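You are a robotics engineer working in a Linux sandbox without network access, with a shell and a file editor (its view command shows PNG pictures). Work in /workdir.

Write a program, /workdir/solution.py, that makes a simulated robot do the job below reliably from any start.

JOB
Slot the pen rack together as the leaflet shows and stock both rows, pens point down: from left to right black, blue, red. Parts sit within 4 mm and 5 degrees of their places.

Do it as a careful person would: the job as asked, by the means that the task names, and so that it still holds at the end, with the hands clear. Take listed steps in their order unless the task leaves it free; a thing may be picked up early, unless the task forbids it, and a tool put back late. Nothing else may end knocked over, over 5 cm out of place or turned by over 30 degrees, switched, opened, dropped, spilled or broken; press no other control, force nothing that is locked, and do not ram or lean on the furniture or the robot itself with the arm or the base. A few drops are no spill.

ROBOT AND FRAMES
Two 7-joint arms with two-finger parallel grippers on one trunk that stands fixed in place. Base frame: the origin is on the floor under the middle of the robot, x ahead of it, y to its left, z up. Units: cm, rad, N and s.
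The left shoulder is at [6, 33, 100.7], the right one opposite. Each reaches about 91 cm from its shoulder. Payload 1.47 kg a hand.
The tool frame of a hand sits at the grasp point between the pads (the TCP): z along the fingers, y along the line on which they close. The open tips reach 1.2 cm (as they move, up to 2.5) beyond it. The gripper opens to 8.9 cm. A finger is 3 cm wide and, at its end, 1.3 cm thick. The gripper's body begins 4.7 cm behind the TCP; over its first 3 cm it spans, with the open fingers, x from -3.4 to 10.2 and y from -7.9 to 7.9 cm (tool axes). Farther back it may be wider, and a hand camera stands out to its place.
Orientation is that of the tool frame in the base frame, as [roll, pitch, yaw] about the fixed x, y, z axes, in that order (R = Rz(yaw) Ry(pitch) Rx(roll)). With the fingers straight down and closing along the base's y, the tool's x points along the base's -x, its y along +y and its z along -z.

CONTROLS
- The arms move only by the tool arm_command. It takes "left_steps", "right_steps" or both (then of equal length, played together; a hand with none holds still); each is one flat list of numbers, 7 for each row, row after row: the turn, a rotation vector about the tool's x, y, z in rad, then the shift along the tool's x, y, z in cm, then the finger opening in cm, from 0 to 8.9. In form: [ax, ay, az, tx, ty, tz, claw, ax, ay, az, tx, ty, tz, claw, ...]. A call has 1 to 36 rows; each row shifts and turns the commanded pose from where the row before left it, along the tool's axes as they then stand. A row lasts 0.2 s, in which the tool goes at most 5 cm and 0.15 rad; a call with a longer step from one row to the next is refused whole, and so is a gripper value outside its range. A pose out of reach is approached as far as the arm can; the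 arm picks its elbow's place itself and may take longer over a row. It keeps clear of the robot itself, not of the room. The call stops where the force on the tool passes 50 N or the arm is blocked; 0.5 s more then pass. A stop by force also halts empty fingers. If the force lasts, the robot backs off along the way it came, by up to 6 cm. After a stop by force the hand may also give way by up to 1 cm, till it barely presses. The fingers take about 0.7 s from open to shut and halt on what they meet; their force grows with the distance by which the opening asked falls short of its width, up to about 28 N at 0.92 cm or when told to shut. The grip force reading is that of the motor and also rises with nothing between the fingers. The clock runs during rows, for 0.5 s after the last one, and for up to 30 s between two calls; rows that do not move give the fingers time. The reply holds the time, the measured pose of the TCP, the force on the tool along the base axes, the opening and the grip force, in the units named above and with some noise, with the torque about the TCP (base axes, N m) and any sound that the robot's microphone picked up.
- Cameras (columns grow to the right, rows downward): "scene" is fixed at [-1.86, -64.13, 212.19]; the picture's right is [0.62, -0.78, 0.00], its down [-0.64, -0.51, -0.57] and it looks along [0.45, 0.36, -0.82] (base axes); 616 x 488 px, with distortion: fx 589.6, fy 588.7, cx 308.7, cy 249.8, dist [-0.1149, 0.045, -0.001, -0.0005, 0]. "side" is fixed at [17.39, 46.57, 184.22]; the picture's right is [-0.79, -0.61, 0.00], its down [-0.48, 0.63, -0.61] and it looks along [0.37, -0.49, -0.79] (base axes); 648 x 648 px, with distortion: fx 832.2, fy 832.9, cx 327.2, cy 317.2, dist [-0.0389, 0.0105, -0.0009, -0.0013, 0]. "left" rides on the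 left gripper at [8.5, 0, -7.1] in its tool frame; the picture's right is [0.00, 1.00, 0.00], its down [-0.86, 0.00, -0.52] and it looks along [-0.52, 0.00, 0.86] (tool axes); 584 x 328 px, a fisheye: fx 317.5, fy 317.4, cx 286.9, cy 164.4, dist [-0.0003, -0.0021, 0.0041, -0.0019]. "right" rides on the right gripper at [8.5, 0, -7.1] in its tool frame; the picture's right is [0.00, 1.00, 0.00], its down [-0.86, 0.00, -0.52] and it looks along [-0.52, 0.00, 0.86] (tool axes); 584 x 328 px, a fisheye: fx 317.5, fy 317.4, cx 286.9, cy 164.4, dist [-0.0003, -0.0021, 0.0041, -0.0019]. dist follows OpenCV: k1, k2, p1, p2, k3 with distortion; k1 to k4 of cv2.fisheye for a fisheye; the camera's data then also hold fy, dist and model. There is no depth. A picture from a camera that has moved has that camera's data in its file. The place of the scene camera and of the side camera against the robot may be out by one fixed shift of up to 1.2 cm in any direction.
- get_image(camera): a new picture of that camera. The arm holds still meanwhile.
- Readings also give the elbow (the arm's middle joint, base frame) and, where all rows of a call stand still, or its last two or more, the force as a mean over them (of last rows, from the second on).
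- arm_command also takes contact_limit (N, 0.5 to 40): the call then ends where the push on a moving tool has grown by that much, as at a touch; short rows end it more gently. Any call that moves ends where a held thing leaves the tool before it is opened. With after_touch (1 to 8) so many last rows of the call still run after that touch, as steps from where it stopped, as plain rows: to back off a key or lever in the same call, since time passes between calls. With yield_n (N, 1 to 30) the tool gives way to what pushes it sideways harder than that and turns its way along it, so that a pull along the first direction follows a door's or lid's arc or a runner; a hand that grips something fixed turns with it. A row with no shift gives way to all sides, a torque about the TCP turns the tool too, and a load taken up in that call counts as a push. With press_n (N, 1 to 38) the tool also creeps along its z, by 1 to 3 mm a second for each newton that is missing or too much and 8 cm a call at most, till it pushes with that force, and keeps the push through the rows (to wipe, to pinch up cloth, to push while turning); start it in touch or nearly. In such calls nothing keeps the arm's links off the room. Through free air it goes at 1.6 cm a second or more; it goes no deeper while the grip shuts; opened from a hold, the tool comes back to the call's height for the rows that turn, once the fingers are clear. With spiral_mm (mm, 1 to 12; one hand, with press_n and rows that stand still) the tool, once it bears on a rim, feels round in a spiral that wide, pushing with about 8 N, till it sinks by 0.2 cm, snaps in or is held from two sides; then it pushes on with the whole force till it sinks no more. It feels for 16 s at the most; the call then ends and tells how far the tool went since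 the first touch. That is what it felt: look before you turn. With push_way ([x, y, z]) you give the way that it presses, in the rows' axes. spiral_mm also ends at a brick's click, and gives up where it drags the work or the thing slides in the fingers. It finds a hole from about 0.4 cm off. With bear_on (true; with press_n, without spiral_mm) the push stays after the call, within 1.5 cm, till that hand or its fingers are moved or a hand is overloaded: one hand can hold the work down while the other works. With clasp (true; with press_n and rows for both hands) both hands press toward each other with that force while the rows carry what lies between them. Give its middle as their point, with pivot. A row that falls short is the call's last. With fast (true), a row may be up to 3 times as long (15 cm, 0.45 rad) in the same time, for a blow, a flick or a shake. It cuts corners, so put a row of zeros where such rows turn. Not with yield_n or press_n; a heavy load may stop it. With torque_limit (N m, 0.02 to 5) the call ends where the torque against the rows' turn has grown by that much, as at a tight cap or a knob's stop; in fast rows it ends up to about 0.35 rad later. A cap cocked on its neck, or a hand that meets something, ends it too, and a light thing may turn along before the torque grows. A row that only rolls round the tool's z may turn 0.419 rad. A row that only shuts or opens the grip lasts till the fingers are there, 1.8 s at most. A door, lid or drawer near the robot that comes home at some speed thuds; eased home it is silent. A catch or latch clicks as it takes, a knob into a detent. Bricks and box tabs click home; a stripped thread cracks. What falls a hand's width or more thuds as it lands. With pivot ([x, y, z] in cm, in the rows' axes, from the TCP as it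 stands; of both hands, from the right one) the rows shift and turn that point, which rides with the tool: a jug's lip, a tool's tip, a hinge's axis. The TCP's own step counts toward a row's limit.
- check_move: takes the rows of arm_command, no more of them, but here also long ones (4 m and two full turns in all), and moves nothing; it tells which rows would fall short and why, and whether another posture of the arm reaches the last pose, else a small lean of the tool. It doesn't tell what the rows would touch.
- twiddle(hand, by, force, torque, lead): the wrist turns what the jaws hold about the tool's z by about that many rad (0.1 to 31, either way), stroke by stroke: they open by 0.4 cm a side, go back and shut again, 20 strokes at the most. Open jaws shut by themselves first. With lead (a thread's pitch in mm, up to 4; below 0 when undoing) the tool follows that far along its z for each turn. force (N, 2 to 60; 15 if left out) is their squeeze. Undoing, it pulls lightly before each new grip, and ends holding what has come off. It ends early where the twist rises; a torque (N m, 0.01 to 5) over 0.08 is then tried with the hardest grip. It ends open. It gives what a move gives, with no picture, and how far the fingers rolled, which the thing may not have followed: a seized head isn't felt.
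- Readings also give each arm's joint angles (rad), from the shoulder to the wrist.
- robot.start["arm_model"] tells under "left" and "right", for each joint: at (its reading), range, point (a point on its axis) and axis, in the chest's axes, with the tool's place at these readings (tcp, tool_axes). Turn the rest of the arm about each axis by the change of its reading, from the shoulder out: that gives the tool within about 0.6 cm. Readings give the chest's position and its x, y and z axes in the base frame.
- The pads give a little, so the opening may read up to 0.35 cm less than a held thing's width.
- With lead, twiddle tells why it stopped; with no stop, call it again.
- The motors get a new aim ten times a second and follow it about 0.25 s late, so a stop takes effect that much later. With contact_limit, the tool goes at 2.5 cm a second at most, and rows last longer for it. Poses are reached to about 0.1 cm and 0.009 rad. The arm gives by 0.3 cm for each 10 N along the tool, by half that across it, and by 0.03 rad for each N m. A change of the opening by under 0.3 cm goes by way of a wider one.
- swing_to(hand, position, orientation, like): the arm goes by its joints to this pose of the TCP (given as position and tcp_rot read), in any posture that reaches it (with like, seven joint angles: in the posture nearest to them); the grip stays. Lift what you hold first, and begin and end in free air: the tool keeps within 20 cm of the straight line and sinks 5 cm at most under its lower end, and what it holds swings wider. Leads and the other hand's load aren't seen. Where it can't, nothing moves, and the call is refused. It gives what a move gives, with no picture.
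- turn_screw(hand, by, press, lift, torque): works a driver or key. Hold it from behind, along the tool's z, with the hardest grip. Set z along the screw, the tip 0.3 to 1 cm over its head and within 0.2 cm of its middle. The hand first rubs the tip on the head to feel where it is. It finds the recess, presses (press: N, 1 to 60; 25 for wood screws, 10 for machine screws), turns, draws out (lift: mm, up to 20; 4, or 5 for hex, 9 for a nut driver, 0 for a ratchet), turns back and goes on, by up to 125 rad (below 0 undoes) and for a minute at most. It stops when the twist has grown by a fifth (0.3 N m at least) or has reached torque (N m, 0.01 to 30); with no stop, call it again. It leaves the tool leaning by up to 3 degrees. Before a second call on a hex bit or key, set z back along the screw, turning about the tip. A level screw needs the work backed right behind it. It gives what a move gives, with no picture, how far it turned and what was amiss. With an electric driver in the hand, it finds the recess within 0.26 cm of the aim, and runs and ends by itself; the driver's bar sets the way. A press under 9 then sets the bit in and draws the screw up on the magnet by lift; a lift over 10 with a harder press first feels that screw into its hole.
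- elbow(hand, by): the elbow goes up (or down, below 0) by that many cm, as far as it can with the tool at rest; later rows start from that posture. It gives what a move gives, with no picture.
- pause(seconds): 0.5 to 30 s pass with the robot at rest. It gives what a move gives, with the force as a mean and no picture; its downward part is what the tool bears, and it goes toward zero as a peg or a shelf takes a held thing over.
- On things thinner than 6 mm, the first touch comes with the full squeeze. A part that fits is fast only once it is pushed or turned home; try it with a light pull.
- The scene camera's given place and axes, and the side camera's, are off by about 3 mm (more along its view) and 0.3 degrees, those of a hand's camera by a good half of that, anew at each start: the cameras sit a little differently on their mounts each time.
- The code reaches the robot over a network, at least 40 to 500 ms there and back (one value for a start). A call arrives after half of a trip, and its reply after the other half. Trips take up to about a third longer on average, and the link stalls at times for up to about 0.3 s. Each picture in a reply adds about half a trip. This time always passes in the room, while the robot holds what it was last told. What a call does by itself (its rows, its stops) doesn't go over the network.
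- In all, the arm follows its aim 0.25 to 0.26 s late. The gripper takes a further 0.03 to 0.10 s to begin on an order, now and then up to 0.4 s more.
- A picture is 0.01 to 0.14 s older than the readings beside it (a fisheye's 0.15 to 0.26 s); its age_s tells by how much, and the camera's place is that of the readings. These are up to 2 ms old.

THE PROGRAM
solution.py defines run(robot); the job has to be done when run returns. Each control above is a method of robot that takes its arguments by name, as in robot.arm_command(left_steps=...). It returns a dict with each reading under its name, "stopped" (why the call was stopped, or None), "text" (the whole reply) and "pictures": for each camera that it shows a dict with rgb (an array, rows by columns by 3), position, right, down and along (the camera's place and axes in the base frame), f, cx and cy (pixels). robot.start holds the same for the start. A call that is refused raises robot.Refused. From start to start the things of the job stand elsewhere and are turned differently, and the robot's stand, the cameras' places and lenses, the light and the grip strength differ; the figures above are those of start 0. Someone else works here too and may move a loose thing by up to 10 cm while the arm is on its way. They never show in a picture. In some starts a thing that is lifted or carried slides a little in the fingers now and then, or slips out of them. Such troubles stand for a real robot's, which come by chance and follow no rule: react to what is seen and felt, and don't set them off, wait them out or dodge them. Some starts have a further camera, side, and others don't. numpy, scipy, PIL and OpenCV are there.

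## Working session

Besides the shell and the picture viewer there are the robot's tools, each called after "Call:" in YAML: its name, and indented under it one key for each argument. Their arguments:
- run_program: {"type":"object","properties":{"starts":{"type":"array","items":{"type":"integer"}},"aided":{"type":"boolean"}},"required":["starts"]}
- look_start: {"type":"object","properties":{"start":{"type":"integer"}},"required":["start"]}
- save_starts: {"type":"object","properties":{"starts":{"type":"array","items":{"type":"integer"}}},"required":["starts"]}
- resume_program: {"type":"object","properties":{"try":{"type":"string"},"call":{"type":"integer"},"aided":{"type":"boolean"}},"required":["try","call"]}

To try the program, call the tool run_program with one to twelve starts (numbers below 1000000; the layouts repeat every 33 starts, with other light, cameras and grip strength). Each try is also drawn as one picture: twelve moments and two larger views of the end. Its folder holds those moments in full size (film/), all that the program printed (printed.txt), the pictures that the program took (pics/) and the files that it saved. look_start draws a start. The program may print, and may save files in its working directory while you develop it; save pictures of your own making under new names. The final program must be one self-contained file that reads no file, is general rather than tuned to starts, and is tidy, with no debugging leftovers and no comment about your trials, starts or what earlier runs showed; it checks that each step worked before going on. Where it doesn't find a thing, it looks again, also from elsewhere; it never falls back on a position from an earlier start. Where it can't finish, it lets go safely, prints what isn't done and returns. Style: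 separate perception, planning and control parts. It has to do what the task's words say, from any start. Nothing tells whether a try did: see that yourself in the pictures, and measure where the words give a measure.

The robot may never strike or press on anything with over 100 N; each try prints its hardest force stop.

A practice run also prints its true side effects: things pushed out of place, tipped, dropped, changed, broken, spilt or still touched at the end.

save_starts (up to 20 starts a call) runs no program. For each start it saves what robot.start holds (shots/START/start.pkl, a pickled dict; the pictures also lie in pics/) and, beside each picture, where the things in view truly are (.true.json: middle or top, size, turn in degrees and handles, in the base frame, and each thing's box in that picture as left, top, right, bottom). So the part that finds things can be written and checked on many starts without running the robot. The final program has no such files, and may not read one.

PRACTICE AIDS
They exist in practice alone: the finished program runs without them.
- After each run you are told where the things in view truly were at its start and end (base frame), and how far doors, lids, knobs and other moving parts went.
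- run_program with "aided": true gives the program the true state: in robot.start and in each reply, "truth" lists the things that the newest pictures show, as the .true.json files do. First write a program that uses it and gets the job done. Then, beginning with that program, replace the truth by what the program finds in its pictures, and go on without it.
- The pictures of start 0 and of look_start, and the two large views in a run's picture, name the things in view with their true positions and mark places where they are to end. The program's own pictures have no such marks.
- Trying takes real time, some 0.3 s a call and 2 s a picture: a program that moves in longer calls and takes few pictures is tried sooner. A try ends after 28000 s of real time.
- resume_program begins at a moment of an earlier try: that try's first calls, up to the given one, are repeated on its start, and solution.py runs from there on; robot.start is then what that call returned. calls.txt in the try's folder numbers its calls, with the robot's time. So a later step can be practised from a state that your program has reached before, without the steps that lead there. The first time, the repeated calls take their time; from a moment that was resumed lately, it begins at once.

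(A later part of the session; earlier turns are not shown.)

```bash
cd /workdir && cat src/30_vision.py src/35_find.py
```

```text
# ======================================================================
# Perception: pictures and model fitting
# ======================================================================

LABELS = {"table": 0, "white": 1, "wood": 2}
PIXEL_NOISE = 0.5                            # of one edge sample, allowing for errors that neighbours share
FAINTEST = 6.0                               # the weakest change of colour across a pixel that counts as an edge
SHAPE_NOISE = 0.02                           # how far a real edge may lie from that of its shape
MOUNT_SPREAD = np.array([0.2, 0.2, 0.3, 0.003, 0.003, 0.003])


def camera_pose(picture):
    return squared(pose(np.column_stack([picture["right"], picture["down"], picture["along"]]), picture["position"]))


class Camera:
    """A lens, and how the camera has been found to sit against its given pose."""

    def __init__(self, picture):
        self.focal = np.array([picture["f"], picture.get("fy", picture["f"])])
        self.centre = np.array([picture["cx"], picture["cy"]])
        self.size = np.array(np.shape(picture["rgb"])[1::-1])
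        self.fisheye = picture.get("model") == "fisheye"
        self.dist = np.concatenate([np.ravel(picture.get("dist", [])), np.zeros(5)])
        self.error, self.gains = np.eye(4), None

    def develop(self, rgb):
        """A picture smoothed, and scaled so that the brightest things in the camera's first one are white."""
        image = cv2.GaussianBlur(np.asarray(rgb, np.float32), (0, 0), 0.6)
        if self.gains is None:
            darkest = image.min(2)
            self.gains = 200 / image[darkest >= np.percentile(darkest, 98)].mean(0)
        return image * self.gains

    def project(self, local):
        x, y, z, k = local[..., 0], local[..., 1], local[..., 2], self.dist
        if self.fisheye:
            radius = np.hypot(x, y) + 1e-12
            angle = np.minimum(np.arctan2(radius, z), 1.4)
            a2 = angle * angle
            scale = angle * (1 + a2 * (k[0] + a2 * (k[1] + a2 * (k[2] + a2 * k[3])))) / radius
            u, v = x * scale, y * scale
        else:
            x, y = x / np.maximum(z, 1e-3), y / np.maximum(z, 1e-3)
            r2 = np.minimum(x * x + y * y, 1.0)
            scale = 1 + r2 * (k[0] + r2 * (k[1] + r2 * k[4]))
            u = x * scale + 2 * k[2] * x * y + k[3] * (r2 + 2 * x * x)
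            v = y * scale + k[2] * (r2 + 2 * y * y) + 2 * k[3] * x * y
        return np.stack([u, v], -1) * self.focal + self.centre


class View:
    """A camera at one place, with the robot's parts that block its sight, and the picture if one was taken."""

    def __init__(self, camera, given, blocked, rgb=None):
        self.camera, self.given, self.blocked = camera, given, blocked
        self.image = None if rgb is None else camera.develop(rgb)

    @property
    def pose(self):
        return self.given @ self.camera.error

    def project(self, points):
        frame = self.pose
        return self.camera.project((points - frame[:3, 3]) @ frame[:3, :3])

    def sees(self, points, others):
        """Which points lie in the picture with nothing before them."""
        pixels = self.project(points)
        result = ((pixels >= 4) & (pixels <= self.camera.size - 5)).all(-1)
        result[result] = ~Boxes.joined([others, self.blocked]).hides(points[result], self.pose[:3, 3])
        return result

    def colours(self, pixels):
        """Colours at pixel positions given in an array of shape (n, m, 2)."""
        return cv2.remap(self.image, pixels.astype(np.float32), None, cv2.INTER_LINEAR, borderMode=cv2.BORDER_REPLICATE)


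def label(colours):
    """How much each colour looks like the green table, a white part or wood, from 0 to 1."""
    red, green, blue = np.moveaxis(np.log(colours + 4), -1, 0)
    greenish = np.clip((green - (red + blue) / 2 - 0.05) / 0.08, 0, 1)
    warm, cold = np.clip((red - blue - 0.25) / 0.2, 0, 1), np.clip((blue - red - 0.3) / 0.2, 0, 1)
    bright = np.clip((colours[..., 1] - 45) / 30, 0, 1)
    brown = np.clip((red - green - 0.04) / 0.08, 0, 1) * (red - blue > 0.12)
    wood = np.maximum(warm, brown) * (red - green < 0.75) * np.clip((colours[..., 0] - 25) / 20, 0, 1)
    return np.stack([greenish * (1 - warm) * (1 - cold), (1 - greenish) * (1 - warm) * (1 - cold) * bright, wood], -1)


class Outline:
    """The edge samples of a thing that one view can measure, and where the picture really has them.

    Samples that only just peep out from behind something else are left out.
    """

    def __init__(self, view, shape, frame, others, stride=1):
        self.view, self.colour, others = view, shape.colour, others.grown(0.12)
        eye = apply(inverse(frame), view.pose[:3, 3])
        points, along, inward, contour, across = (values[::stride] for values in shape.edges(eye))
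        hiding = Boxes.joined([others, shape.boxes.placed(frame)]) if isinstance(shape, Shape) else others
        seen = view.sees(apply(frame, points), hiding)
        points, along, inward, contour, across = (values[seen] for values in (points, along, inward, contour, across))
        pixels, ahead, within, beside = view.project(apply(frame, points + np.stack([0 * along, 0.1 * along, 0.1 * inward, across])))
        tangent = unit(ahead - pixels)
        normal = tangent[:, ::-1] * [1, -1]
        normal *= np.where(dot(within - pixels, normal) > 0, -1, 1)      # out of the thing
        width = abs(dot(beside - pixels, normal))[:, 0]
        blurred = (width > 0.6) & (width < 4)           # two edges too close to tell apart
        keep = (contour | ~blurred) & (np.linalg.norm(ahead - pixels, axis=1) > 0.25)
        self.points, self.pixels, self.tangent, self.normal = points[keep], pixels[keep], tangent[keep], normal[keep]
        zoom = view.camera.focal[0] / np.linalg.norm(eye - points, axis=1)
        self.weight = (np.where(blurred, 0.15, np.where(contour, 1.0, 0.6)) / (PIXEL_NOISE ** 2 + (SHAPE_NOISE * zoom) ** 2))[keep]
        self.leeway = np.maximum(np.where(blurred, 1.6, 0.9), 2.5 * SHAPE_NOISE * zoom)[keep]
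        self.contour, self.found = contour[keep], np.ones(len(self.points), bool)

    def plausible(self, profile):
        """Along each sample's line of colours: where an edge would have the thing on its inner side."""
        if self.colour == "wood":
            redness = np.log((profile[..., 0] + 4) / (profile[..., 1] + 4))
            inner, outer = redness[:, :-10], redness[:, 10:]
            return np.where(self.contour[:, None], (inner - outer > 0.08) & (inner > -0.08), np.minimum(inner, outer) > 0.05)
        table, white, wood = np.moveaxis(label(profile), -1, 0)
        own, foreign = (white, table + wood + (profile.max(2) < 30)) if self.colour == "white" else (1 - table, 0 * table)
        return ((own[:, 10:] - own[:, :-10]) * self.contour[:, None] < 0.4) & (foreign[:, :-10] < 0.9)

    def search(self, reach):
        """Move each sample to the best edge of its direction within reach pixels."""
        if not len(self.points):
            return self
        steps = np.arange(-reach - 1.5, reach + 1.51, 0.25)
        line = self.pixels[:, None] + steps[:, None] * self.normal[:, None]
        before, middle, after = (self.view.colours(line + k * self.tangent[:, None]) for k in (-1, 0, 1))
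        profile = (before + middle + after) / 3
        strength = np.linalg.norm(profile[:, 6:-2] - profile[:, 2:-6], axis=2)
        crosswise = np.linalg.norm(after - before, axis=2)[:, 5:-5] / 2
        inner, steps = strength[:, 1:-1], steps[4:-4]
        peak = (inner >= strength[:, 2:]) & (inner > strength[:, :-2]) & (inner > np.maximum(FAINTEST, 1.8 * crosswise))
        merit = np.where(peak & self.plausible(profile), np.sqrt(inner) * np.exp(-1.1 * (steps[1:-1] / reach) ** 2), 0)
        rough = steps[merit.argmax(1) + 1]
        mass = np.exp(-0.5 * (steps - rough[:, None]) ** 2) * strength ** 2
        fine = (mass * steps).sum(1) / np.maximum(mass.sum(1), 1e-9)
        self.pixels = self.pixels + (rough + np.clip(1.5 * (fine - rough), -0.4, 0.4))[:, None] * self.normal
        self.found = merit.max(1) > 0
        return self

    def linearise(self, frame):
        """World points, their misses in pixels across the edge, and how these change as the points shift."""
        world = apply(frame, self.points)
        pixels = self.view.project(world + np.vstack([np.zeros(3), 0.01 * np.eye(3)])[:, None])
        return world, dot(pixels[0] - self.pixels, self.normal)[:, 0], dot(pixels[1:] - pixels[0], self.normal)[..., 0].T / 0.01


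class Group:
    """Shapes that move as one, each with its pose in the axes of the group."""

    def __init__(self, members):
        self.members = members
        self.boxes = Boxes.joined(shape.boxes.placed(offset) for shape, offset in members)


def outlines_of(view, shape, frame, others):
    """The outline of a shape, or the outlines of a group's members in the axes of the group."""
    if not isinstance(shape, Group):
        return [Outline(view, shape, frame, others)]
    filled, outlines = [member.boxes.placed(frame @ offset) for member, offset in shape.members], []
    for index, (member, offset) in enumerate(shape.members):
        outlines.append(Outline(view, member, frame @ offset, Boxes.joined([others] + filled[:index] + filled[index + 1:])))
        outlines[-1].points = apply(offset, outlines[-1].points)
    return outlines


def twist_slopes(world, slopes, axes):
    """Slopes against a small motion of the points in the given axes."""
    local = slopes @ axes[:3, :3]
    return np.hstack([local, np.cross(apply(inverse(axes), world), local)])


class Fit:
    """The pose at which the edges of a shape, or of a group, best meet those in the pictures.

    The pose may leave the guess by about the spread: shifts in cm and turns in rad, in the given axes.
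    Cameras listed as free have their mounts corrected along with it.
    """

    def __init__(self, shape, guess, views, spread, others=Boxes(), axes=None, reaches=(6, 3, 2), start=None, free=()):
        axes = guess if axes is None else axes
        prior = np.concatenate([spread] + [MOUNT_SPREAD] * len(free)) ** -2.0
        state = np.concatenate([np.zeros(6) if start is None else start] + [as_twist(camera.error) for camera in free])
        self.frame = axes @ as_frame(state[:6]) @ inverse(axes) @ guess
        for reach in reaches:
            outlines = [outline.search(reach) for view in views for outline in outlines_of(view, shape, self.frame, others)]
            for scale in (reach / 2, reach / 4, max(0.4, reach / 6)):
                self.information, pull, self.misses = np.diag(prior), prior * state, []
                for outline in outlines:
                    world, misses, slopes = outline.linearise(self.frame)
                    rows = np.hstack([twist_slopes(world, slopes, axes @ as_frame(state[:6]))]
                                     + [-twist_slopes(world, slopes, outline.view.pose) * (camera is outline.view.camera)
                                        for camera in free])
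                    weights = outline.weight * outline.found / (1 + (misses / scale) ** 2)
                    self.information = self.information + rows.T @ (rows * weights[:, None])
                    pull = pull + rows.T @ (weights * misses)
                    self.misses.append(misses)
                state = state - np.linalg.solve(self.information, pull)
                self.frame = axes @ as_frame(state[:6]) @ inverse(axes) @ guess
                for index, camera in enumerate(free, 1):
                    camera.error = as_frame(state[6 * index:6 * index + 6])
        self.frame, self.outlines = squared(self.frame), outlines
        self.counts = np.array([len(outline.points) for outline in outlines])
        self.hits = np.array([(outline.found & (abs(misses) < outline.leeway)).sum() for outline, misses in zip(outlines, self.misses)])
        self.support = self.hits.sum() / (self.counts.sum() + 5.0)
        self.evidence = self.hits.sum() - 0.45 * self.counts.sum()


def best_of(fits):
    return max(fits, key=lambda fit: fit.evidence, default=None)


def search_fit(shape, guess, views, spread, others, axes=None, enough=0.8, first=None):
    """A fit from the guess or from a first offset to it; where that is poor, the best of those from around the guess."""
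    best = Fit(shape, guess, views, spread, others, axes, start=first)
    loose = spread * (spread > [0.22, 0.22, 0.22, 0.025, 0.025, 0.025])
    for start in (sign * step for step in np.diag(loose) if step.any() for sign in (1, -1)):
        if best.support < enough:
            best = best_of([best, Fit(shape, guess, views, spread, others, axes, reaches=(9, 5, 3, 2), start=start)])
    return best
# ======================================================================
# Perception: finding the things on the table
# ======================================================================

TABLE_Z = 74.0
WORK_AREA = ((42.0, 108.0), (-56.0, 64.0))
CELL = 0.5
SEEN = 0.45                                  # share of a thing's edges that must show for it to count as there
CLEARLY_SEEN = 0.7                           # the same for a lying plate, which half matches itself one hole further on

# How far a guess of a pose may be out: shifts in cm and turns in rad.
STANDING = np.array([1.0, 1.0, 0.03, 0.002, 0.002, 0.12])        # a thing on the table
UNMOVED = np.array([0.15, 0.15, 0.03, 0.002, 0.002, 0.015])      # the same, if nobody has touched it
IN_HAND = {SIDE: np.array([0.4, 0.04, 0.4, 0.006, 0.1, 0.006]), HEADER: np.array([0.4, 0.04, 0.4, 0.006, 0.1, 0.006]),
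           PLATE: np.array([0.2, 0.04, 0.2, 0.012, 0.1, 0.012]), PEN: np.array([0.3, 0.1, 0.4, 0.01, 0.1, 0.01])}      # tool's axes
STORED = {SIDE: np.array([0.15, 0.15, 0.05, 0.05, 0.004, 0.015]), HEADER: np.array([0.15, 0.2, 0.05, 0.004, 0.05, 0.015]),
          PEN: np.array([0.2, 0.2, 0.1, 0.04, 0.04, 1e-4])}
SEATED = {SIDE: np.array([0.06, 0.07, 0.05, 0.05, 0.004, 0.008]), HEADER: np.array([0.1, 0.35, 0.06, 0.006, 0.03, 0.01]),
          PLATE: np.array([0.12, 0.35, 0.06, 0.006, 0.015, 0.012]), PEN: np.array([0.2, 0.2, 0.1, 0.05, 0.05, 1e-4])}
LINKED = np.array([1, 1, 1, 0.2, 1, 1])                          # the share of that left to a side panel under a plate
LEANING = {SIDE: np.eye(6)[3], HEADER: np.eye(6)[4]}             # the turn by which a panel leans in its slot
UNSEATED = np.array([0, 0, 0.25, 0.01, 0.01, 0])                 # more, where a part may not have gone home


def plan_grid(height):
    xs, ys = (np.arange(low, high, CELL) for low, high in WORK_AREA)
    return np.stack(np.meshgrid(xs, ys, [height], indexing="ij"), -1)[:, :, 0]


def plan_maps(views, colour, height, others):
    """Two maps of the level plane at a height: how much it looks like the colour, and whether it does in all views."""
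    grid = plan_grid(height)
    total, count, always = np.zeros(grid.shape[:2]), np.zeros(grid.shape[:2]), np.ones(grid.shape[:2])
    for view in views:
        seen = view.sees(grid.reshape(-1, 3), others).reshape(grid.shape[:2])
        labels = label(view.colours(view.project(grid)))
        total += seen * (labels[..., LABELS[colour]] - labels[..., LABELS["table"]] * (colour != "table"))
        count += seen
        always = np.where(seen, np.minimum(always, labels[..., LABELS[colour]]), always)
    return (total / np.maximum(count, 1)).astype(np.float32), np.where(count > 0, always, 0.2).astype(np.float32)


def spot(views, others, colour, depth, width, height, count, yaws=range(-90, 90, 4), open_back=False):
    """Likely places, best first, of a level rectangle of one colour with something else around it."""
    grid, (alike, always) = plan_grid(height), plan_maps(views, colour, height, others)
    span = int((math.hypot(depth, width) / 2 + 2.5) / CELL)
    offsets = np.stack(np.meshgrid(*[np.arange(-span, span + 1) * CELL] * 2, [0], indexing="ij"), -1)[:, :, 0]
    scores = []
    for yaw in yaws:
        local = offsets @ spin(Z, yaw)[:3, :3]
        outside = np.maximum(abs(local[..., 0]) - depth / 2, abs(local[..., 1]) - width / 2)
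        inside = np.clip(0.5 - outside / CELL, 0, 1).astype(np.float32)
        ring = ((outside > 0.3) & (outside < 1.8) & ~(open_back & (local[..., 0] > depth / 2))).astype(np.float32)
        scores.append(cv2.filter2D(alike, -1, inside / inside.sum()) - 1.5 * cv2.filter2D(always, -1, ring / ring.sum()))
    best, which, places = np.max(scores, 0), np.argmax(scores, 0), []
    while len(places) < count and best.max() > 0.15:
        at = np.unravel_index(best.argmax(), best.shape)
        places.append(shift(grid[at][0], grid[at][1], TABLE_Z) @ spin(Z, yaws[which[at]]))
        best[np.linalg.norm(grid - grid[at], axis=2) < 3.0] = -np.inf
    return places


def upright(frame, height=TABLE_Z):
    return shift(frame[0, 3], frame[1, 3], height) @ spin(Z, heading(frame[:3, 0]))


def find_stand(shape, sought, unknown, views, others, last_seen):
    """The base, the panel holder or the pen block, sought alone or as a group; things not yet known may fill some room in it."""
    depth, width, height = 2 * shape.boxes.halves[0]
    guesses = spot(views, others, shape.colour, depth, width, TABLE_Z + height, 2)
    guesses = [guess @ spin(Z, yaw) for guess in guesses for yaw in range(0, 360, 90 if shape is BASE else 360)]
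    return best_of(Fit(sought, guess, views, STANDING, Boxes.joined([others, unknown.placed(guess)]), reaches=(8, 4, 2.5, 2))
                   for guess in guesses + last_seen)


def find_plates(views, others, heights=(REST_HEIGHT,)):
    """Fits of a hole plate lying level, best first, each at another place."""
    fits = [Fit(PLATE, moved(guess, (height + SHEET / 2) * Z), views, STANDING, others, reaches=(7, 4, 2.5, 2))
            for height in heights for guess in spot(views, others, "white", PLATE_WIDTH, PLATE_LENGTH, TABLE_Z + height + SHEET, 6)]
    return distinct(fits, 3.0)


def find_leaflet(views, others):
    """Rough pose of the leaflet, from the pale strip where it meets the table."""
    places = spot(views, others, "white", 4.0, 42.0, TABLE_Z, 1, range(-46, 47, 2), open_back=True)
    return places[0] @ shift(-2.0, 0, 0) if places else None


def distinct(fits, distance):
    kept = []
    for fit in sorted(fits, key=lambda fit: -fit.support):
        if all(gap_between(fit.frame, other.frame)[0] > distance for other in kept):
            kept.append(fit)
    return kept


def find_panels(holder, views, others):
    """For each slot of the holder: the shape, the place in the holder and the fit of the panel that suits it best."""
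    found = [None] * len(HOLDER_SLOTS)
    for _ in range(2):
        for index, slot in enumerate(HOLDER_SLOTS):
            hiding = Boxes.joined([others] + [entry[0].boxes.placed(entry[2].frame) for at, entry in enumerate(found)
                                              if entry and at != index and entry[2].support > SEEN])
            options = [(shape, slot @ spin(Z, yaw)) for shape, yaw in ((SIDE, 90), (SIDE, -90), (HEADER, 0))]
            found[index] = max(((shape, place, Fit(shape, holder @ place, views, STORED[shape], hiding, start=lean * LEANING[shape]))
                                for shape, place in options for lean in (-0.05, 0.0, 0.05)), key=lambda entry: entry[2].evidence)
    return found


def print_faces_front(header, views, others):
    """Whether the blue band shows on the front of the header (1), on its back (-1) or is not seen (0)."""
    votes = 0.0
    for side in (-1, 1):
        band = apply(header, [(side * 0.3, y, z) for y in np.arange(-7.5, 7.6, 0.5) for z in (10.0, 10.6, 11.2)])
        for view in views:
            seen = view.sees(band, Boxes.joined([others, HEADER.boxes.placed(header)]))
            if seen.any():
                red, _, blue = view.colours(view.project(band[seen])[None])[0].T
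                votes -= side * ((blue > 1.4 * red).sum() - 0.15 * seen.sum())
    return int(np.sign(votes)) if abs(votes) > 5 else 0


def pen_colour(pen, views, others):
    """Colour of the barrel of a pen at this pose, or None if no pen shows there."""
    barrel = apply(pen, np.arange(8.0, 12.1, 0.2)[:, None] * Z)
    votes = dict.fromkeys(COLOURS + (None,), 0.0)
    for view in views:
        broadside = np.linalg.norm(np.cross(unit(view.pose[:3, 3] - barrel[-1]), pen[:3, 2]))
        seen = view.sees(barrel, others) & (broadside > 0.2)
        for red, green, blue in view.colours(view.project(barrel[seen])[None])[0] + 8 if seen.any() else ():
            dark = max(red, green, blue) < 65
            colour = "red" if red > 1.75 * green else "blue" if blue > 1.3 * max(red, green) else "black" if dark else None
            votes[colour] += broadside * (1.0 if colour else 0.5)
    return max(votes, key=votes.get) if sum(votes.values()) >= 2 else None
```

```bash
cd /workdir && cat src/38_scene.py src/40_body.py
```

```text
# ======================================================================
# Perception: what stands where
# ======================================================================

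NAMES = {BASE: "base", HOLDER: "panel holder", PEN_BLOCK: "pen block", LEAFLET: "leaflet",
         SIDE: "side panel", PLATE: "hole plate", HEADER: "header", PEN: "pen"}


def furniture(x=64.0, y=-6.0):
    """The table under a work place, and the room to either side in front of it, where shop furniture may stand."""
    return Boxes.spanning((x - 20, x + 70, y - 90, y + 110, TABLE_Z - 10, TABLE_Z - 0.5),
                          (-10, x - 13, y + 52, y + 120, 0, 101), (-10, x - 20, y - 120, y - 75, 0, 101))


class Thing:
    """A part or a stand: its pose, the stand that carries it and its place there, its seat, and the grasp that holds it."""

    def __init__(self, shape, frame, carrier=None, place=None):
        self.shape, self.frame, self.carrier, self.place, self.name = shape, frame, carrier, place, NAMES[shape]
        self.seat = self.grasp = self.colour = None

    @property
    def boxes(self):
        return self.shape.boxes.placed(self.frame)

    @property
    def expected(self):
        """The pose that the thing should have by what holds it."""
        if self.carrier is not None:
            return self.carrier.frame @ self.place
        if self.grasp is not None:
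            return self.frame
        return upright(self.frame, self.frame[2, 3] if self.shape is PLATE else TABLE_Z)

    @property
    def doubt(self):
        """How far the thing may be from where it is expected, and in which axes."""
        if self.grasp is not None:
            return IN_HAND[self.shape], self.frame @ self.grasp.tool @ self.grasp.pinch
        return UNMOVED if self.carrier is None else (STORED if self.seat is None else SEATED)[self.shape], self.expected


class Scene:
    """Everything on the table, as last seen."""

    def __init__(self):
        self.things, self.stands, self.views, self.furniture = [], {}, [], furniture()

    @property
    def base(self):
        return self.stands[BASE]

    def add(self, shape, frame, carrier=None, place=None):
        self.things.append(Thing(shape, frame, carrier, place))
        return self.things[-1]

    def boxes(self, *without):
        return Boxes.joined(thing.boxes for thing in self.things if thing not in without)

    def obstacles(self, *without):
        """What an arm must keep clear of. A pen that leans in the rack gives way as far as upright."""
        return Boxes.joined([self.furniture] + [thing.shape.boxes.placed(thing.expected if thing.seat and thing.shape is PEN else thing.frame)
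                                                for thing in self.things if thing not in without])

    def loose(self, shape, colour=None):
        return [thing for thing in self.things if thing.shape is shape and thing.seat is None and thing.colour == colour]

    def missing(self, shape, colour=None):
        """How many parts of a kind are not accounted for."""
        return (sum(seat.shape is shape and seat.colour == colour for seat in SEATS)
                - sum(thing.shape is shape and thing.colour == colour for thing in self.things))

    def carried_by(self, stand):
        return [thing for thing in self.things if thing.carrier is stand]

    def group(self, stand):
        return Group([(thing.shape, inverse(stand.frame) @ thing.frame) for thing in [stand] + self.carried_by(stand)])

    def part_in(self, seat):
        return next((thing for thing in self.things if thing.seat is seat), None)

    def open_seats(self):
        """The empty seats of the first step that is not done."""
        empty = ([seat for seat in step if self.part_in(seat) is None] for step in STEPS)
        return next((seats for seats in empty if seats), [])

    def relocate(self, thing, frame):
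        """Give a thing a new pose; what it carries goes along."""
        change = frame @ inverse(thing.frame)
        for other in [thing] + self.carried_by(thing):
            other.frame = squared(change @ other.frame)

    def survey(self, views):
        """Find the stands, the leaflet and the plates that lie about anew, in pictures from above."""
        self.views = views
        found = [thing for thing in self.things if thing.grasp is not None]
        for shape, room in ((BASE, Boxes()), (HOLDER, HOLDER_ROOM), (PEN_BLOCK, BLOCK_ROOM)):
            stand = self.find_stand(shape, room, views, Boxes.joined(thing.boxes for thing in found))
            found += [stand] + self.carried_by(stand)
        leaflet = find_leaflet(views, Boxes.joined(thing.boxes for thing in found))
        if leaflet is None:
            raise Trouble("the leaflet is not to be seen")
        self.things = found + [Thing(LEAFLET, leaflet)]
        for fit in find_plates(views, self.boxes(), (REST_HEIGHT, 0.0)) if self.missing(PLATE) else ():
            note('plate', rpy(fit.frame), fit.hits, fit.counts, round(fit.support, 2))
            if fit.support > CLEARLY_SEEN and self.missing(PLATE):
                self.add(PLATE, fit.frame)

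    def find_stand(self, shape, room, views, others):
        stand = self.stands.get(shape)
        if stand is None:
            fit = find_stand(shape, shape, room, views, others, [])
        else:
            fit = find_stand(shape, self.group(stand), Boxes(), views, others, [stand.expected])
        if fit is not None and not self.stands:           # the first find also shows how the cameras sit
            fit = Fit(shape, fit.frame, views, STANDING, reaches=(4, 2.5, 2), free=list({view.camera: 0 for view in views}))
        note('stand', NAMES[shape], fit and (rpy(fit.frame), fit.hits, fit.counts, round(fit.support, 2)))
        if fit is None or fit.support < SEEN:
            raise Trouble(f"the {NAMES[shape]} is not to be seen")
        if not self.stands:
            self.furniture = furniture(*fit.frame[:2, 3])
        if stand is None:
            stand = self.stands[shape] = self.add(shape, fit.frame)
        self.relocate(stand, fit.frame)
        return stand

    def take_stock(self, stand, views):
        """Find anew what stands in the panel holder or in the pen block."""
        self.things = [thing for thing in self.things if thing.carrier is not stand]
        (self.find_panels if stand.shape is HOLDER else self.find_pens)(stand, views)

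    def find_panels(self, holder, views):
        for shape, place, fit in sorted(find_panels(holder.frame, views, self.boxes()), key=lambda entry: -entry[2].evidence):
            note('slot', NAMES[shape], rpy(fit.frame), fit.hits, fit.counts, round(fit.support, 2))
            if fit.support > SEEN and self.missing(shape):
                facing = spin(Z, 180 * (shape is HEADER and print_faces_front(fit.frame, views, self.boxes()) < 0))
                self.add(shape, fit.frame @ facing, holder, place @ facing)

    def find_pens(self, block, views):
        pens = [self.add(PEN, block.frame @ hole, block, hole) for hole in BLOCK_HOLES]
        for pen in pens:
            fit = search_fit(PEN, pen.frame, views, STORED[PEN], self.boxes(pen), enough=0.5)
            pen.frame, pen.colour = fit.frame, pen_colour(fit.frame, views, self.boxes(pen))
            note('pen', pen.colour, rpy(fit.frame), fit.hits, fit.counts, round(fit.support, 2))
            if pen.colour is None and fit.support < SEEN:
                self.things.remove(pen)

    def measure(self, thing, views, slack=0.0):
        """Bring the pose of a thing up to date; returns whether it shows there, or None if the views cannot tell."""
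        fit = self.fit_part(thing, views, slack) if thing.carrier or thing.grasp else self.fit_standing(thing, views)
        note('measure', thing.name, rpy(fit.frame), 'd', tw(inverse(thing.frame) @ fit.frame), fit.hits.sum(), fit.counts.sum(), round(fit.support, 2))
        if fit.support >= (CLEARLY_SEEN if thing in self.loose(PLATE) and not thing.grasp else SEEN):
            self.relocate(thing, fit.frame)
            return True
        return False if fit.counts.sum() > (20 if thing.shape is PEN else 50) else None

    def confirm(self, thing, views, needed=True):
        """Measure a thing; if it is not there, that is trouble."""
        if self.measure(thing, views) not in (True, needed or None):
            raise Trouble(f"the {thing.name} is not where it was")

    def measure_rack(self, views):
        """The base, and then the parts in it whose lean may have changed."""
        self.confirm(self.base, views, needed=False)
        for part in filter(None, map(self.part_in, STEPS[1] + STEPS[0])):
            self.measure(part, views)

    def fit_standing(self, thing, views):
        """A thing on the table is first sought together with what it carries."""
        group, others = self.group(thing), self.boxes(thing, *self.carried_by(thing))
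        whole = Fit(group, thing.expected, views, UNMOVED, others)
        if whole.support < (0.8 if thing.shape is PLATE else 0.6):
            wider = search_fit(group, thing.expected, views, STANDING, others)
            whole = wider if wider.evidence > whole.evidence + 12 + 0.04 * whole.counts.sum() else whole
        if len(group.members) > 1:
            carried = Group(group.members[1:]).boxes.placed(whole.frame)
            alone = Fit(thing.shape, upright(whole.frame), views, UNMOVED / 2, Boxes.joined([others, carried]), reaches=(3, 2))
            whole.frame = alone.frame if alone.support > 0.6 and alone.counts.sum() > 60 else whole.frame
        return whole

    def fit_part(self, part, views, slack):
        """A part in a hand or in a stand; side panels under a plate lean as far as the plate is off to one side."""
        guess, (spread, axes), plates = part.expected, part.doubt, [self.part_in(seat) for seat in STEPS[1] if self.part_in(seat)]
        if part.shape is SIDE and part.seat and plates:
            _, aside, height = (inverse(self.base.frame) @ plates[-1].frame)[:3, 3]
            guess, spread = guess @ spin(X, math.degrees(-aside / (height - GROOVE_FLOOR))), spread * LINKED
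        first = np.clip(as_twist(inverse(axes) @ part.frame @ inverse(guess) @ axes), -2 * spread, 2 * spread)
        return search_fit(part.shape, guess, views, spread + slack, self.boxes(part), axes, 0.55 if part.shape is PEN else 0.75, first)

    def mouths(self, seat):
        """Where the openings for a part's ends now are."""
        points = apply(moved(seat.frame, seat.entry * Z), seat.ends)
        return np.array([apply(self.part_in(guide).frame @ inverse(guide.frame) if guide else self.base.frame, point)
                         for guide, point in zip(seat.guides, points)])

    def misfit(self, part, seat):
        """The part's pose in the axes of the seat, as a shift in cm and a turn in degrees."""
        errors = [as_twist(inverse(self.base.frame @ seat.frame) @ part.frame @ spin(Z, angle)) for angle in SPINS[part.shape]]
        error = min(errors, key=lambda error: abs(error[5]))
        return error[:3], np.degrees(error[3:]) * [1, 1, part.shape is not PEN]

    def bare_places(self):
        """Poses at which a plate could lie on the bare table."""
        bare, grid = plan_maps(self.views, "table", TABLE_Z, self.boxes())[1] > 0.3, plan_grid(TABLE_Z + SHEET / 2)
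        points = np.array(list(itertools.product(np.arange(-4, 4.1, 1.0), np.arange(-11, 11.1, 1.0), [0])))
        places = np.array([shift(*at) @ spin(Z, yaw) for at in grid[::5, ::5].reshape(-1, 3) for yaw in range(-80, 81, 20)])
        cells = np.round((points @ places[:, :3, :3].transpose(0, 2, 1) + places[:, None, :3, 3] - grid[0, 0])[..., :2] / CELL).astype(int)
        inside = ((cells >= 0) & (cells < bare.shape)).all((1, 2))
        places = places[inside][bare[cells[inside, :, 0], cells[inside, :, 1]].all(1)]
        return places[self.boxes().gaps(places, PLATE.boxes.halves[0]) > 2.0]


# ======================================================================
# Planning: the robot's own body
# ======================================================================

UPPER_ARM, FOREARM, FOREARM_KINK = 29.77, 35.12, math.radians(12.75)
WRIST_BACK, WRIST_ASIDE = 24.7, 7.6          # from the TCP back along the tool, then aside to the wrist
CAMERA = pose(Rotation.from_matrix([[0, -0.8563, -0.5165], [1, 0, 0], [0, -0.5165, 0.8563]]).as_matrix(), (8.5, 0, -7.1))
WIDE_OPEN, FINGER = 8.9, 1.21                # widest opening, thickness of a fingertip


def fingertip(gap):
    """How far the tips reach beyond the TCP at an opening."""
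    return float(np.interp(gap, [0, 2, 4.5, 6.5, WIDE_OPEN], [2.44, 2.5, 2.34, 1.98, 1.24]))


def finger_boxes(gap):
    """Both fingers: tip, shank and knuckle."""
    tip, face = fingertip(gap), gap / 2
    knuckle = np.interp(gap, [0.5, 2.4, 6.0, WIDE_OPEN], [-1.1, -1.4, -2.2, -3.4])
    steps = ((FINGER, tip - 1.0, tip), (1.6, knuckle, tip - 1.0), (min(4.1, 8.0 - face), -11.0, knuckle))
    return Boxes.spanning(*[(-1.5, 1.5, side * face, side * (face + thickness), back, front)
                            for thickness, back, front in steps for side in (1, -1)])


PALM = Boxes.spanning((-3.7, 3.7, -5.2, 5.2, -15, -4.7),         # housing
                      (3.7, 11.1, -1.4, 1.4, -16, -6.3),         # camera on its stalk
                      (-6.6, -3.7, -2.0, 2.0, -14.5, -7.7),      # motor
                      (-4.4, 4.4, -4.4, 4.4, -30, -15))          # last link


class Posture:
    """How an arm stands for each of a stack of tool poses, with its elbow turned toward a direction."""

    def __init__(self, shoulder, poses, toward=Z):
        axis = poses[:, :3, 2]
        corner = poses[:, :3, 3] - WRIST_BACK * axis
        forearm = unit(corner - shoulder)
        for _ in range(7):
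            aside = unit(forearm - dot(forearm, axis) * axis)
            wrist = corner - WRIST_ASIDE * aside
            span = np.linalg.norm(wrist - shoulder, axis=1, keepdims=True)
            out = (wrist - shoulder) / span
            up = unit(toward - dot(out, toward) * out)
            drop = np.arccos(np.clip((FOREARM ** 2 + span ** 2 - UPPER_ARM ** 2) / (2 * FOREARM * span), -1, 1))
            cosine, sine = np.cos(drop + FOREARM_KINK), np.sin(drop + FOREARM_KINK)
            forearm, above = cosine * out - sine * up, sine * out + cosine * up
        bend = unit(axis - dot(axis, forearm) * forearm)
        elbow = wrist - FOREARM * (np.cos(drop) * out - np.sin(drop) * up)
        self.spare = UPPER_ARM + FOREARM - span[:, 0]
        self.twist = np.arctan2(dot(np.cross(-above, bend), forearm), dot(-above, bend))[:, 0]
        self.flex = np.arccos(np.clip(dot(forearm, axis), -1, 1))[:, 0]
        self.roll = np.arctan2(dot(aside, poses[:, :3, 1]), dot(aside, poses[:, :3, 0]))[:, 0]
        self.frames = np.stack([frames_from(aside, axis, (corner + wrist) / 2), frames_from(above, forearm, wrist - 16 * forearm),
                                frames_from(np.cross(out, up), unit(elbow - shoulder), (shoulder + 2 * elbow) / 3)], 1)
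        self.halves = np.array([(8.0, 6.0, 4.8), (5.5, 6.0, 20.0), (6.5, 6.5, 15.0)])
        radius = dot(elbow - shoulder, up)       # the arm may swing its elbow outward of where it is expected
        self.swung = frames_from(up, out, elbow - 0.3 * radius * up + (0.7 * radius + 6) * np.sign(shoulder[1]) * np.cross(up, out))

    def feasible(self, spare=0.6):
        """Within reach, and with the wrist's joints well inside their ranges."""
        return ((self.spare > spare) & (self.spare < 40) & (self.flex > 0.3) & (self.flex < 2.6)
                & (abs(self.twist) < 2.0) & (abs(self.roll) < 2.75))


class Body:
    """One arm with its hand and whatever the hand carries, as boxes."""

    def __init__(self, shoulder, gap, load=None, margin=0.0):
        self.shoulder = shoulder
        self.hand = Boxes.joined([finger_boxes(gap).grown(margin), PALM.grown(0.3)] + ([] if load is None else [load]))

    def boxes(self, tool, elbow):
        posture = Posture(self.shoulder, tool[None], elbow - self.shoulder)
        return Boxes.joined([self.hand.placed(tool), Boxes(posture.frames[0], posture.halves)])

    def assess(self, poses, obstacles, spare=0.6):
        """The room around the body at each pose, -inf where the arm cannot go, and the postures."""
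        poses = np.reshape(poses, (-1, 4, 4))
        posture = Posture(self.shoulder, poses)
        fine = posture.feasible(spare)
        room = np.full(len(poses), -np.inf)
        frames = np.concatenate([poses[:, None] @ self.hand.frames, posture.frames, posture.swung[:, None]], 1)
        room[fine] = obstacles.gaps(frames[fine], np.vstack([self.hand.halves, posture.halves + 0.7, (10, 7, 8)])).min(1)
        return room, posture
```

```bash
cd /workdir && cat src/45_plan.py src/50_control.py
```

```text
# ======================================================================
# Planning: routes, viewpoints and grasps
# ======================================================================

RANDOM = np.random.default_rng(0)


def plan_route(body, start, goal, obstacles):
    """Corner poses of a way from start to goal, with as much room as can be had."""
    nodes = [start, goal]
    for end in (start, goal):
        inward = unit((body.shoulder - end[:3, 3]) * [1, 1, 0])
        for up, back in itertools.product((3, 7, 12, 18), (0, 4, 10)):
            nodes.append(moved(end, up * Z + back * inward))
        for way, far in itertools.product((-end[:3, 2], inward, np.sign(body.shoulder[1]) * Y), (5, 12)):
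            nodes.append(moved(end, far * way))
        for height, back, swivel in itertools.product((97, 106), (0, 8), (-110, -55, 0, 55, 110)):
            place = end[:3, 3] + back * inward
            lean = spin(np.cross(Z, inward), 15)
            nodes.append(shift(place[0], place[1], height) @ lean @ hand_pose((0, 0, 0), heading(-inward) + swivel))
    for share, height in itertools.product((0.3, 0.5, 0.7), (95, 100, 106)):
        for end in (start, goal, line(start, goal, 1e3, 90)[1]):
            nodes.append(moved(end, np.append((start * (1 - share) + goal * share)[:2, 3], height) - end[:3, 3]))
    nodes = np.array(nodes)
    rooms, posture = body.assess(nodes, obstacles, 0.1)
    distances = np.linalg.norm(nodes[:, None, :3, 3] - nodes[None, :, :3, 3], axis=2)
    angles = np.degrees(np.arccos(np.clip((np.einsum("aij,bij->ab", nodes[:, :3, :3], nodes[:, :3, :3]) - 1) / 2, -1, 1)))
    direct = (angles < 150) & (abs(posture.roll - posture.roll[:, None]) < 2.6)      # not round the wrist's end stop
    checked = {}

    def leg_is_free(a, b, margin):
        if (a, b) not in checked:
            poses = line(nodes[a], nodes[b], 1.0, 4.0)
            allowed = np.full(len(poses), np.inf)      # near its ends the way may be as tight as they are
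            for end in (0, 1):
                away = np.linalg.norm(poses[:, :3, 3] - nodes[end, :3, 3], axis=1)
                allowed = np.minimum(allowed, max(rooms[end], -0.5) - 0.1 + 0.2 * np.maximum(away - 3, 0))
            checked[a, b] = body.assess(poses, obstacles, 0.1)[0], allowed
        room, allowed = checked[a, b]
        return (room >= np.minimum(margin, allowed)).all()

    for margin in (3.0, 1.8, 0.8, 0.3):
        usable = (rooms >= min(margin, max(0.0, rooms[:2].min()))) | (np.arange(len(nodes)) < 2)
        costs = np.where(usable & usable[:, None] & direct, np.hypot(distances, 0.3 * angles) + 6, 0)
        for _ in range(250):
            before, path = dijkstra(costs, indices=0, return_predecessors=True)[1], [1]
            while before[path[0]] >= 0:
                path.insert(0, before[path[0]])
            if path[0] != 0:
                break
            blocked = next((leg for leg in zip(path, path[1:]) if not leg_is_free(*sorted(leg), margin)), None)
            if blocked is None:
                return list(nodes[path[1:]])
            costs[blocked], costs[blocked[::-1]] = 0, 0
    raise Blocked("there is no free way for the arm")


def view_information(view, thing, others, with_mount):
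    """What a picture from a view tells about the thing's pose, and about the camera's mount."""
    outline = Outline(view, thing.shape, thing.frame, others, stride=3)
    world, _, slopes = outline.linearise(thing.frame)
    rows = np.hstack([twist_slopes(world, slopes, thing.doubt[1])] + [-twist_slopes(world, slopes, view.pose)] * with_mount)
    return 3 * rows.T @ (rows * outline.weight[:, None])


def plan_viewpoints(body, camera, tool, targets, views, obstacles, with_mount, lowest):
    """Tool poses, best first, from which a hand's camera adds most to what the views tell about the targets.

    The targets map each thing to the boxes that may hide it.
    """
    centre, size = np.mean([thing.boxes.frames[:, :3, 3].mean(0) for thing in targets], 0), 6000
    outward = unit(RANDOM.normal(size=(size, 3)))
    outward[:, 2] = 0.25 + abs(outward[:, 2])
    eyes = centre + unit(outward) * RANDOM.uniform(15, 32, (size, 1))
    along = unit(unit(centre - eyes) + 0.13 * RANDOM.normal(size=(size, 3)))
    tools = frames_from(unit(np.cross(along, RANDOM.normal(size=(size, 3)))), along, eyes) @ inverse(CAMERA)
    posture = Posture(body.shoulder, tools)
    easy = posture.feasible(2.0) & (abs(posture.roll) < 2.3) & (abs(posture.twist) < 1.5)
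    tools = tools[easy & (tools[:, 2, 2] < -0.3) & (tools[:, 2, 3] > lowest)][:1200]
    tools = tools[body.assess(tools, obstacles)[0] > 2.0][:130]
    doubts = np.array([gap_between(tool, option) @ np.array([0.01, 0.004]) for option in tools])
    for thing, others in targets.items():
        known = np.diag(np.concatenate([thing.doubt[0]] + [MOUNT_SPREAD] * with_mount) ** -2.0)
        known = known + sum(view_information(view, thing, others, with_mount) for view in views)
        floor = np.diag(np.tile(np.repeat([0.012, 0.0008], 3), 1 + with_mount) ** 2)      # no picture does better
        for index, option in enumerate(tools):
            gain = view_information(View(camera, option @ CAMERA, body.hand.placed(option)), thing, others, with_mount)
            doubts[index] += np.linalg.slogdet(np.linalg.inv(known + gain) + floor)[1] * (1 + (thing.grasp is not None))
    return tools[np.argsort(doubts)]


def line_up(home, ends, targets, lead):
    """The pose nearest to home that points a part's ends at the targets, with the leading end right on its own."""
    swing = np.cross(unit(home[:3, :3] @ (ends[0] - ends[-1])), unit(targets[0] - targets[-1]))
    frame = pose(turn(swing)) @ home
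    return moved(frame, targets[lead] - apply(frame, ends[lead]))


class Grasp:
    """A tool pose in a thing's axes, the opening on the way in, the width held, and how awkward it is.

    The pinch is the point, in the tool's axes, about which the thing could swivel between the pads.
    """

    def __init__(self, tool, opening, width, cost, pinch=(0, 0, 1.2)):
        self.tool, self.opening, self.width, self.cost, self.pinch = tool, opening, width, cost, shift(*pinch)


def sheet_grasps(shape, middle, spots, azimuths, tilts, opening):
    """Pinches of an upright panel from above with the palm clear of it; broad ones over its middle are best."""
    pad = np.array(list(itertools.product(np.arange(-1.4, 1.5, 0.2), [0], np.arange(-0.6, 2.3, 0.2))))
    grasps = []
    for spot, azimuth, tilt in itertools.product(spots, azimuths, tilts):
        tool = hand_pose(spot, azimuth, tilt)
        touching = pad[(abs(shape.boxes.local(apply(tool, pad))) <= shape.boxes.halves[:, None]).all(2).any(0)]
        if len(touching) > 40 and shape.boxes.gaps(tool @ PALM.frames, PALM.halves).min() > 0.45:
            pinch = touching.mean(0)
            breadth, lever = np.linalg.norm(touching - pinch, axis=1).mean(), np.linalg.norm(apply(tool, pinch)[:2] - middle)
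            grasps.append(Grasp(tool, opening, SHEET, abs(tilt) / 80 + lever / 7 + 0.6 * (1 - len(touching) / len(pad))
                                + max(0, 1.1 - breadth), pinch))
    return grasps


def plate_grasps():
    """Pinches of a level plate with the lower corners of the fingertips, from hole to hole or from a hole to an end."""
    near, far, end = COLUMN_Y[0] - HOLE / 2, COLUMN_Y[0] + HOLE / 2, PLATE_LENGTH / 2
    spans = [(-near, near, 0.0), (HOLE / 2, near, 0.3), (far, end, 0.6), (HOLE / 2, end, 0.5)]
    grasps = []
    for (low, high, cost), side, azimuth, tilt in itertools.product(spans, (1, -1), (0, 180), np.arange(17.5, 58, 2.5)):
        width, sine, cosine = high - low, math.sin(math.radians(tilt)), math.cos(math.radians(tilt))
        chord = min(HOLE - 0.16, 0.45 / (sine * cosine))             # of the corner, where it enters the hole
        corner = (shift(0, side * (low + high) / 2, SHEET / 2 - chord * sine * cosine) @ spin(Z, azimuth)
                  @ shift(chord * (sine * sine - 0.5), 0, 0) @ hand_pose((0, 0, 0), 0, tilt))
        tip = fingertip(width)
        grasps.append(Grasp(corner @ shift(1.5, 0, -tip), width + HOLE - FINGER, width, cost + abs(tilt - 32) / 50, (-1.3, 0, tip - 0.2)))
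    return grasps


GRASPS = {
    SIDE: sheet_grasps(SIDE, (0.8, 0), [(x, 0, z) for x in (0.4, 1.2, 2.2, 3.2, 4.2) for z in (8.3, 9.3, 10.3, 11.6, 12.1, 12.6)],
                       (0, 180), range(-35, 36, 5), 2.4),
    HEADER: sheet_grasps(HEADER, (0, 0), [(0, y, z) for y in np.arange(-4.5, 4.6, 1.5) for z in (11.3, 12, 12.7)],
                         (90, -90), range(-45, 46, 5), 6.0),
    PLATE: plate_grasps(),
    PEN: [Grasp(hand_pose((0, 0, z), 0, tilt) @ shift(0, 0, -1.3), 2.1, 1.1, abs(tilt - 10) / 100 + (z - 11.2) / 4)
          for z in (11.2, 12.0, 12.5) for tilt in range(-40, 51, 5)],
}
RISE = {SIDE: 3.5, HEADER: 3.0, PLATE: 2.5, PEN: 6.0}        # the upright stroke that frees a part from its stand


def rate_strokes(shoulder, grasps, frames, rise, obstacles, least=0.05):
    """How well each grasp suits each of the frames, all along an upright stroke: grasps by frames."""
    ratings = np.zeros((len(grasps), len(frames)))
    strokes = np.array([[moved(frame, up * Z) for up in np.linspace(0, rise, 2 + int(rise / 2.5))] for frame in frames])
    for opening in {grasp.opening for grasp in grasps}:
        chosen = [index for index, grasp in enumerate(grasps) if grasp.opening == opening]
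        tools = np.array([strokes @ grasps[index].tool for index in chosen])
        room, posture = Body(shoulder, opening).assess(tools, obstacles)
        ease = np.minimum(room, 1.2) + 0.2 * np.minimum(posture.spare, 3) - 0.1 * abs(posture.roll) - np.maximum(0.7 - posture.flex, 0)
        ratings[chosen] = np.where(room > least, ease, -np.inf).reshape(tools.shape[:3]).min(2)
    return ratings


def ways_to_take(part):
    """Turns of a part as it is gripped, each with its cost: a pen looks the same all round, and the
    closing fingers stand the header up in its slot or lean it over."""
    if part.shape is HEADER:
        straight = pose(part.frame[:3, :3].T @ upright(part.frame)[:3, :3])
        return [(straight @ spin(Y, lean), abs(lean) / 8) for lean in (0, -2, -4, 2, 4)]
    return [(spin(Z, angle), 0.0) for angle in (SPINS[PEN] if part.shape is PEN else [0])]


def with_spins(shape, frames):
    return np.array([frame @ spin(Z, angle) for frame in frames for angle in SPINS[shape]])


class Transfer:
    """How one hand best takes a part from where it is to one of some goals, which lie at the foot of upright strokes."""

    def __init__(self, hand, part, goals, drop, obstacles):
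        grasps, (turns, costs), goals = GRASPS[part.shape], zip(*ways_to_take(part)), with_spins(part.shape, goals)
        taking = rate_strokes(hand.shoulder, grasps, part.frame @ turns, RISE[part.shape], obstacles) - costs
        ratings = taking.max(1) / 2 - [grasp.cost for grasp in grasps]
        chosen = np.argsort(-ratings)[:max(1, min(np.isfinite(ratings).sum(), 5000 // len(goals)))]
        placing = rate_strokes(hand.shoulder, [grasps[index] for index in chosen], goals, drop, obstacles)
        ratings = ratings[chosen] + placing.max(1) / 2
        best = chosen[ratings.argmax()]
        self.hand, self.part, self.grasp, self.rating, self.way = hand, part, grasps[best], ratings.max(), int(taking[best].argmax())

    @property
    def tool(self):
        """The tool pose for the grasp, by where the part is now known to be."""
        return self.part.frame @ ways_to_take(self.part)[self.way][0] @ self.grasp.tool


def best_goal(hand, goals, costs, drop, obstacles):
    """Of some poses for the part that a hand holds, the one that it reaches best."""
    part, goals = hand.load, with_spins(hand.load.shape, goals)
    held = Grasp(inverse(hand.load_in_tool), part.grasp.opening, part.grasp.width, 0.0)
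    ratings = rate_strokes(hand.shoulder, [held], goals, drop, obstacles, least=-0.3)[0] - np.repeat(costs, len(SPINS[part.shape]))
    if ratings.max() == -np.inf:
        raise Blocked(f"the {hand.name} hand cannot take the {part.name} to its place")
    return goals[ratings.argmax()]


# ======================================================================
# Control: the hands
# ======================================================================

SHOULDERS = {"left": (6.0, 33.0, 0.0), "right": (6.0, -33.0, 0.0)}      # from the chest


class Hand:
    """One arm: its latest readings, the pose last commanded, its camera, and the thing it holds and the seat that is for."""

    def __init__(self, robot, name):
        self.robot, self.name, self.other = robot, name, None
        self.side = 1 if name == "left" else -1
        self.shoulder = np.add(robot.start["chest position"], SHOULDERS[name])
        self.load = self.load_in_tool = self.errand = None
        self.reserved = Boxes()              # room that the arm is about to need
        self.read(robot.start)
        self.aim, self.opening = self.tool, min(self.gap, WIDE_OPEN)
        picture = robot.start["pictures"][name]
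        self.camera = Camera(picture)
        self.camera_offset = (self.tool @ CAMERA)[:3, 3] - picture["position"]      # pictures against readings

    def read(self, reply):
        self.tool = pose(Rotation.from_euler("xyz", reply[self.name + "_tcp_rot"]).as_matrix(), reply[self.name + "_position"])
        self.gap, self.force = reply[self.name + "_finger_gap"], np.array(reply[self.name + "_contact_force"])
        self.joints, self.elbow = np.array(reply[self.name + "_joint angles"]), np.array(reply[self.name + "_elbow"])
        if self.load is not None:
            self.load.frame = self.tool @ self.load_in_tool

    def call(self, control, **arguments):
        try:
            reply = getattr(self.robot, control)(**arguments)
        except self.robot.Refused as refusal:
            raise Trouble(f"the {self.name} arm refused a move: {refusal}") from None
        self.read(reply)
        self.other.read(reply)
        return reply

    def body(self):
        return Body(self.shoulder, self.gap, None if self.load is None else self.load.shape.boxes.placed(self.load_in_tool))

    def boxes(self, margin=0.0):
        """The arm and the hand as they stand, without what the hand holds."""
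        return Body(self.shoulder, self.gap, margin=margin).boxes(self.tool, self.elbow)

    def hold(self, thing):
        """Note where the held thing now is in the fingers."""
        self.load, self.load_in_tool = thing, inverse(self.tool) @ thing.frame

    def let_go(self):
        """Note that the held thing is no longer in the fingers."""
        thing, self.load = self.load, None
        thing.grasp = None
        return thing

    def tool_for(self, frame):
        """The tool pose that puts the held thing at a pose."""
        return frame @ inverse(self.load_in_tool)

    def rows(self, poses):
        """The argument that takes the hand from the first pose through the others."""
        twists = [as_twist(inverse(a) @ b) for a, b in zip(poses, poses[1:])]
        return {self.name + "_steps": [float(value) for twist in twists for value in (*twist[3:], *twist[:3], self.opening)]}

    def can_pass(self, corners):
        return "would fall short" not in self.robot.check_move(**self.rows([self.aim] + corners))["text"]

    def send(self, poses, **options):
        """Play one row to each pose; returns why the arm stopped early, or None."""
        for first in range(0, len(poses), 36):
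            path = [self.aim] + poses[first:first + 36]
            stopped, self.aim = self.call("arm_command", **self.rows(path), **options)["stopped"], path[-1]
            if stopped:                      # the commanded pose stays on its line, as far along as the tool got
                along = np.concatenate([line(a, b, 0.02, 0.2) for a, b in zip(path, path[1:])])
                self.aim = min(along, key=lambda frame: gap_between(frame, self.tool) @ np.array([1, 0.02]))
            if self.load is not None and (self.gap < self.load.grasp.width - 0.35 or "left the tool" in (stopped or "")):
                lost = self.let_go()
                raise Trouble(f"the {lost.name} has left the {self.name} hand")
            if stopped:
                return stopped
        return None

    def through(self, corners, step, degrees=7.5, rests=1):
        """Row poses along straight legs through the corners, resting at each."""
        poses = [self.aim]
        for corner in corners:
            poses += list(line(poses[-1], corner, step, degrees)[1:]) + [corner] * rests
        return poses[1:]

    def go(self, *corners, step=3.0):
        """Move through free air and come to rest."""
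        stopped = self.send(self.through(corners, step) + [corners[-1]])
        if stopped:
            raise Trouble(f"the {self.name} arm {stopped}")
        if gap_between(self.tool, self.aim)[0] > 0.9:
            self.aim = self.tool
            raise Trouble(f"the {self.name} arm fell short of its goal")

    def feel(self, *corners, limit=3.0, step=0.15):
        """Move slowly and stop at a touch; returns whether there was one."""
        return bool(self.send(self.through(corners, step, 1.5, rests=0), contact_limit=limit))

    def trim(self, share):
        """Take it that a share of the gap between the commanded and the measured pose will last."""
        miss = as_twist(inverse(self.aim) @ self.tool)
        note('trim', self.tool[:3, 3] - self.aim[:3, 3], np.degrees(self.aim[:3, :3] @ miss[3:]))
        self.aim = self.aim @ as_frame(share * miss)

    def settle(self, *corners, rounds=1):
        """Creep to a nearby pose; each round averages more of the arm's error away."""
        for done in range(rounds):
            self.go(*corners[-1 if done else 0:], step=0.6)
            self.trim(0.35 if rounds == 1 else 0.8 / (done + 1))

    def grip(self, opening):
        self.opening = opening
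        self.send([self.aim])

    def swing(self, target):
        """Go to a pose by the joints, into the elbow-up posture."""
        posture, way = Posture(self.shoulder, target[None]), target[:3, 3] - self.shoulder
        like = [-self.side * math.atan2(way[1], way[0]), 0.3, 0.0, 1.6, -self.side * posture.twist[0], posture.flex[0],
                self.side * posture.roll[0]]
        reply = self.call("swing_to", hand=self.name, position=target[:3, 3].tolist(), like=[float(angle) for angle in like],
                          orientation=Rotation.from_matrix(target[:3, :3]).as_euler("xyz").tolist())
        self.aim = self.tool if reply["stopped"] else target
        if reply["stopped"]:
            raise Trouble(f"the {self.name} arm {reply['stopped']}")

    def look(self):
        picture = self.robot.get_image(camera=self.name)["pictures"][self.name]
        blocked = [hand.boxes(0.1) for hand in (self, self.other)]
        if self.load is not None and self.load.shape is PEN:             # seen end on, it tells nothing sure
            blocked.append(self.load.boxes.grown(0.2))
        return View(self.camera, moved(camera_pose(picture), self.camera_offset), Boxes.joined(blocked), picture["rgb"])
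```

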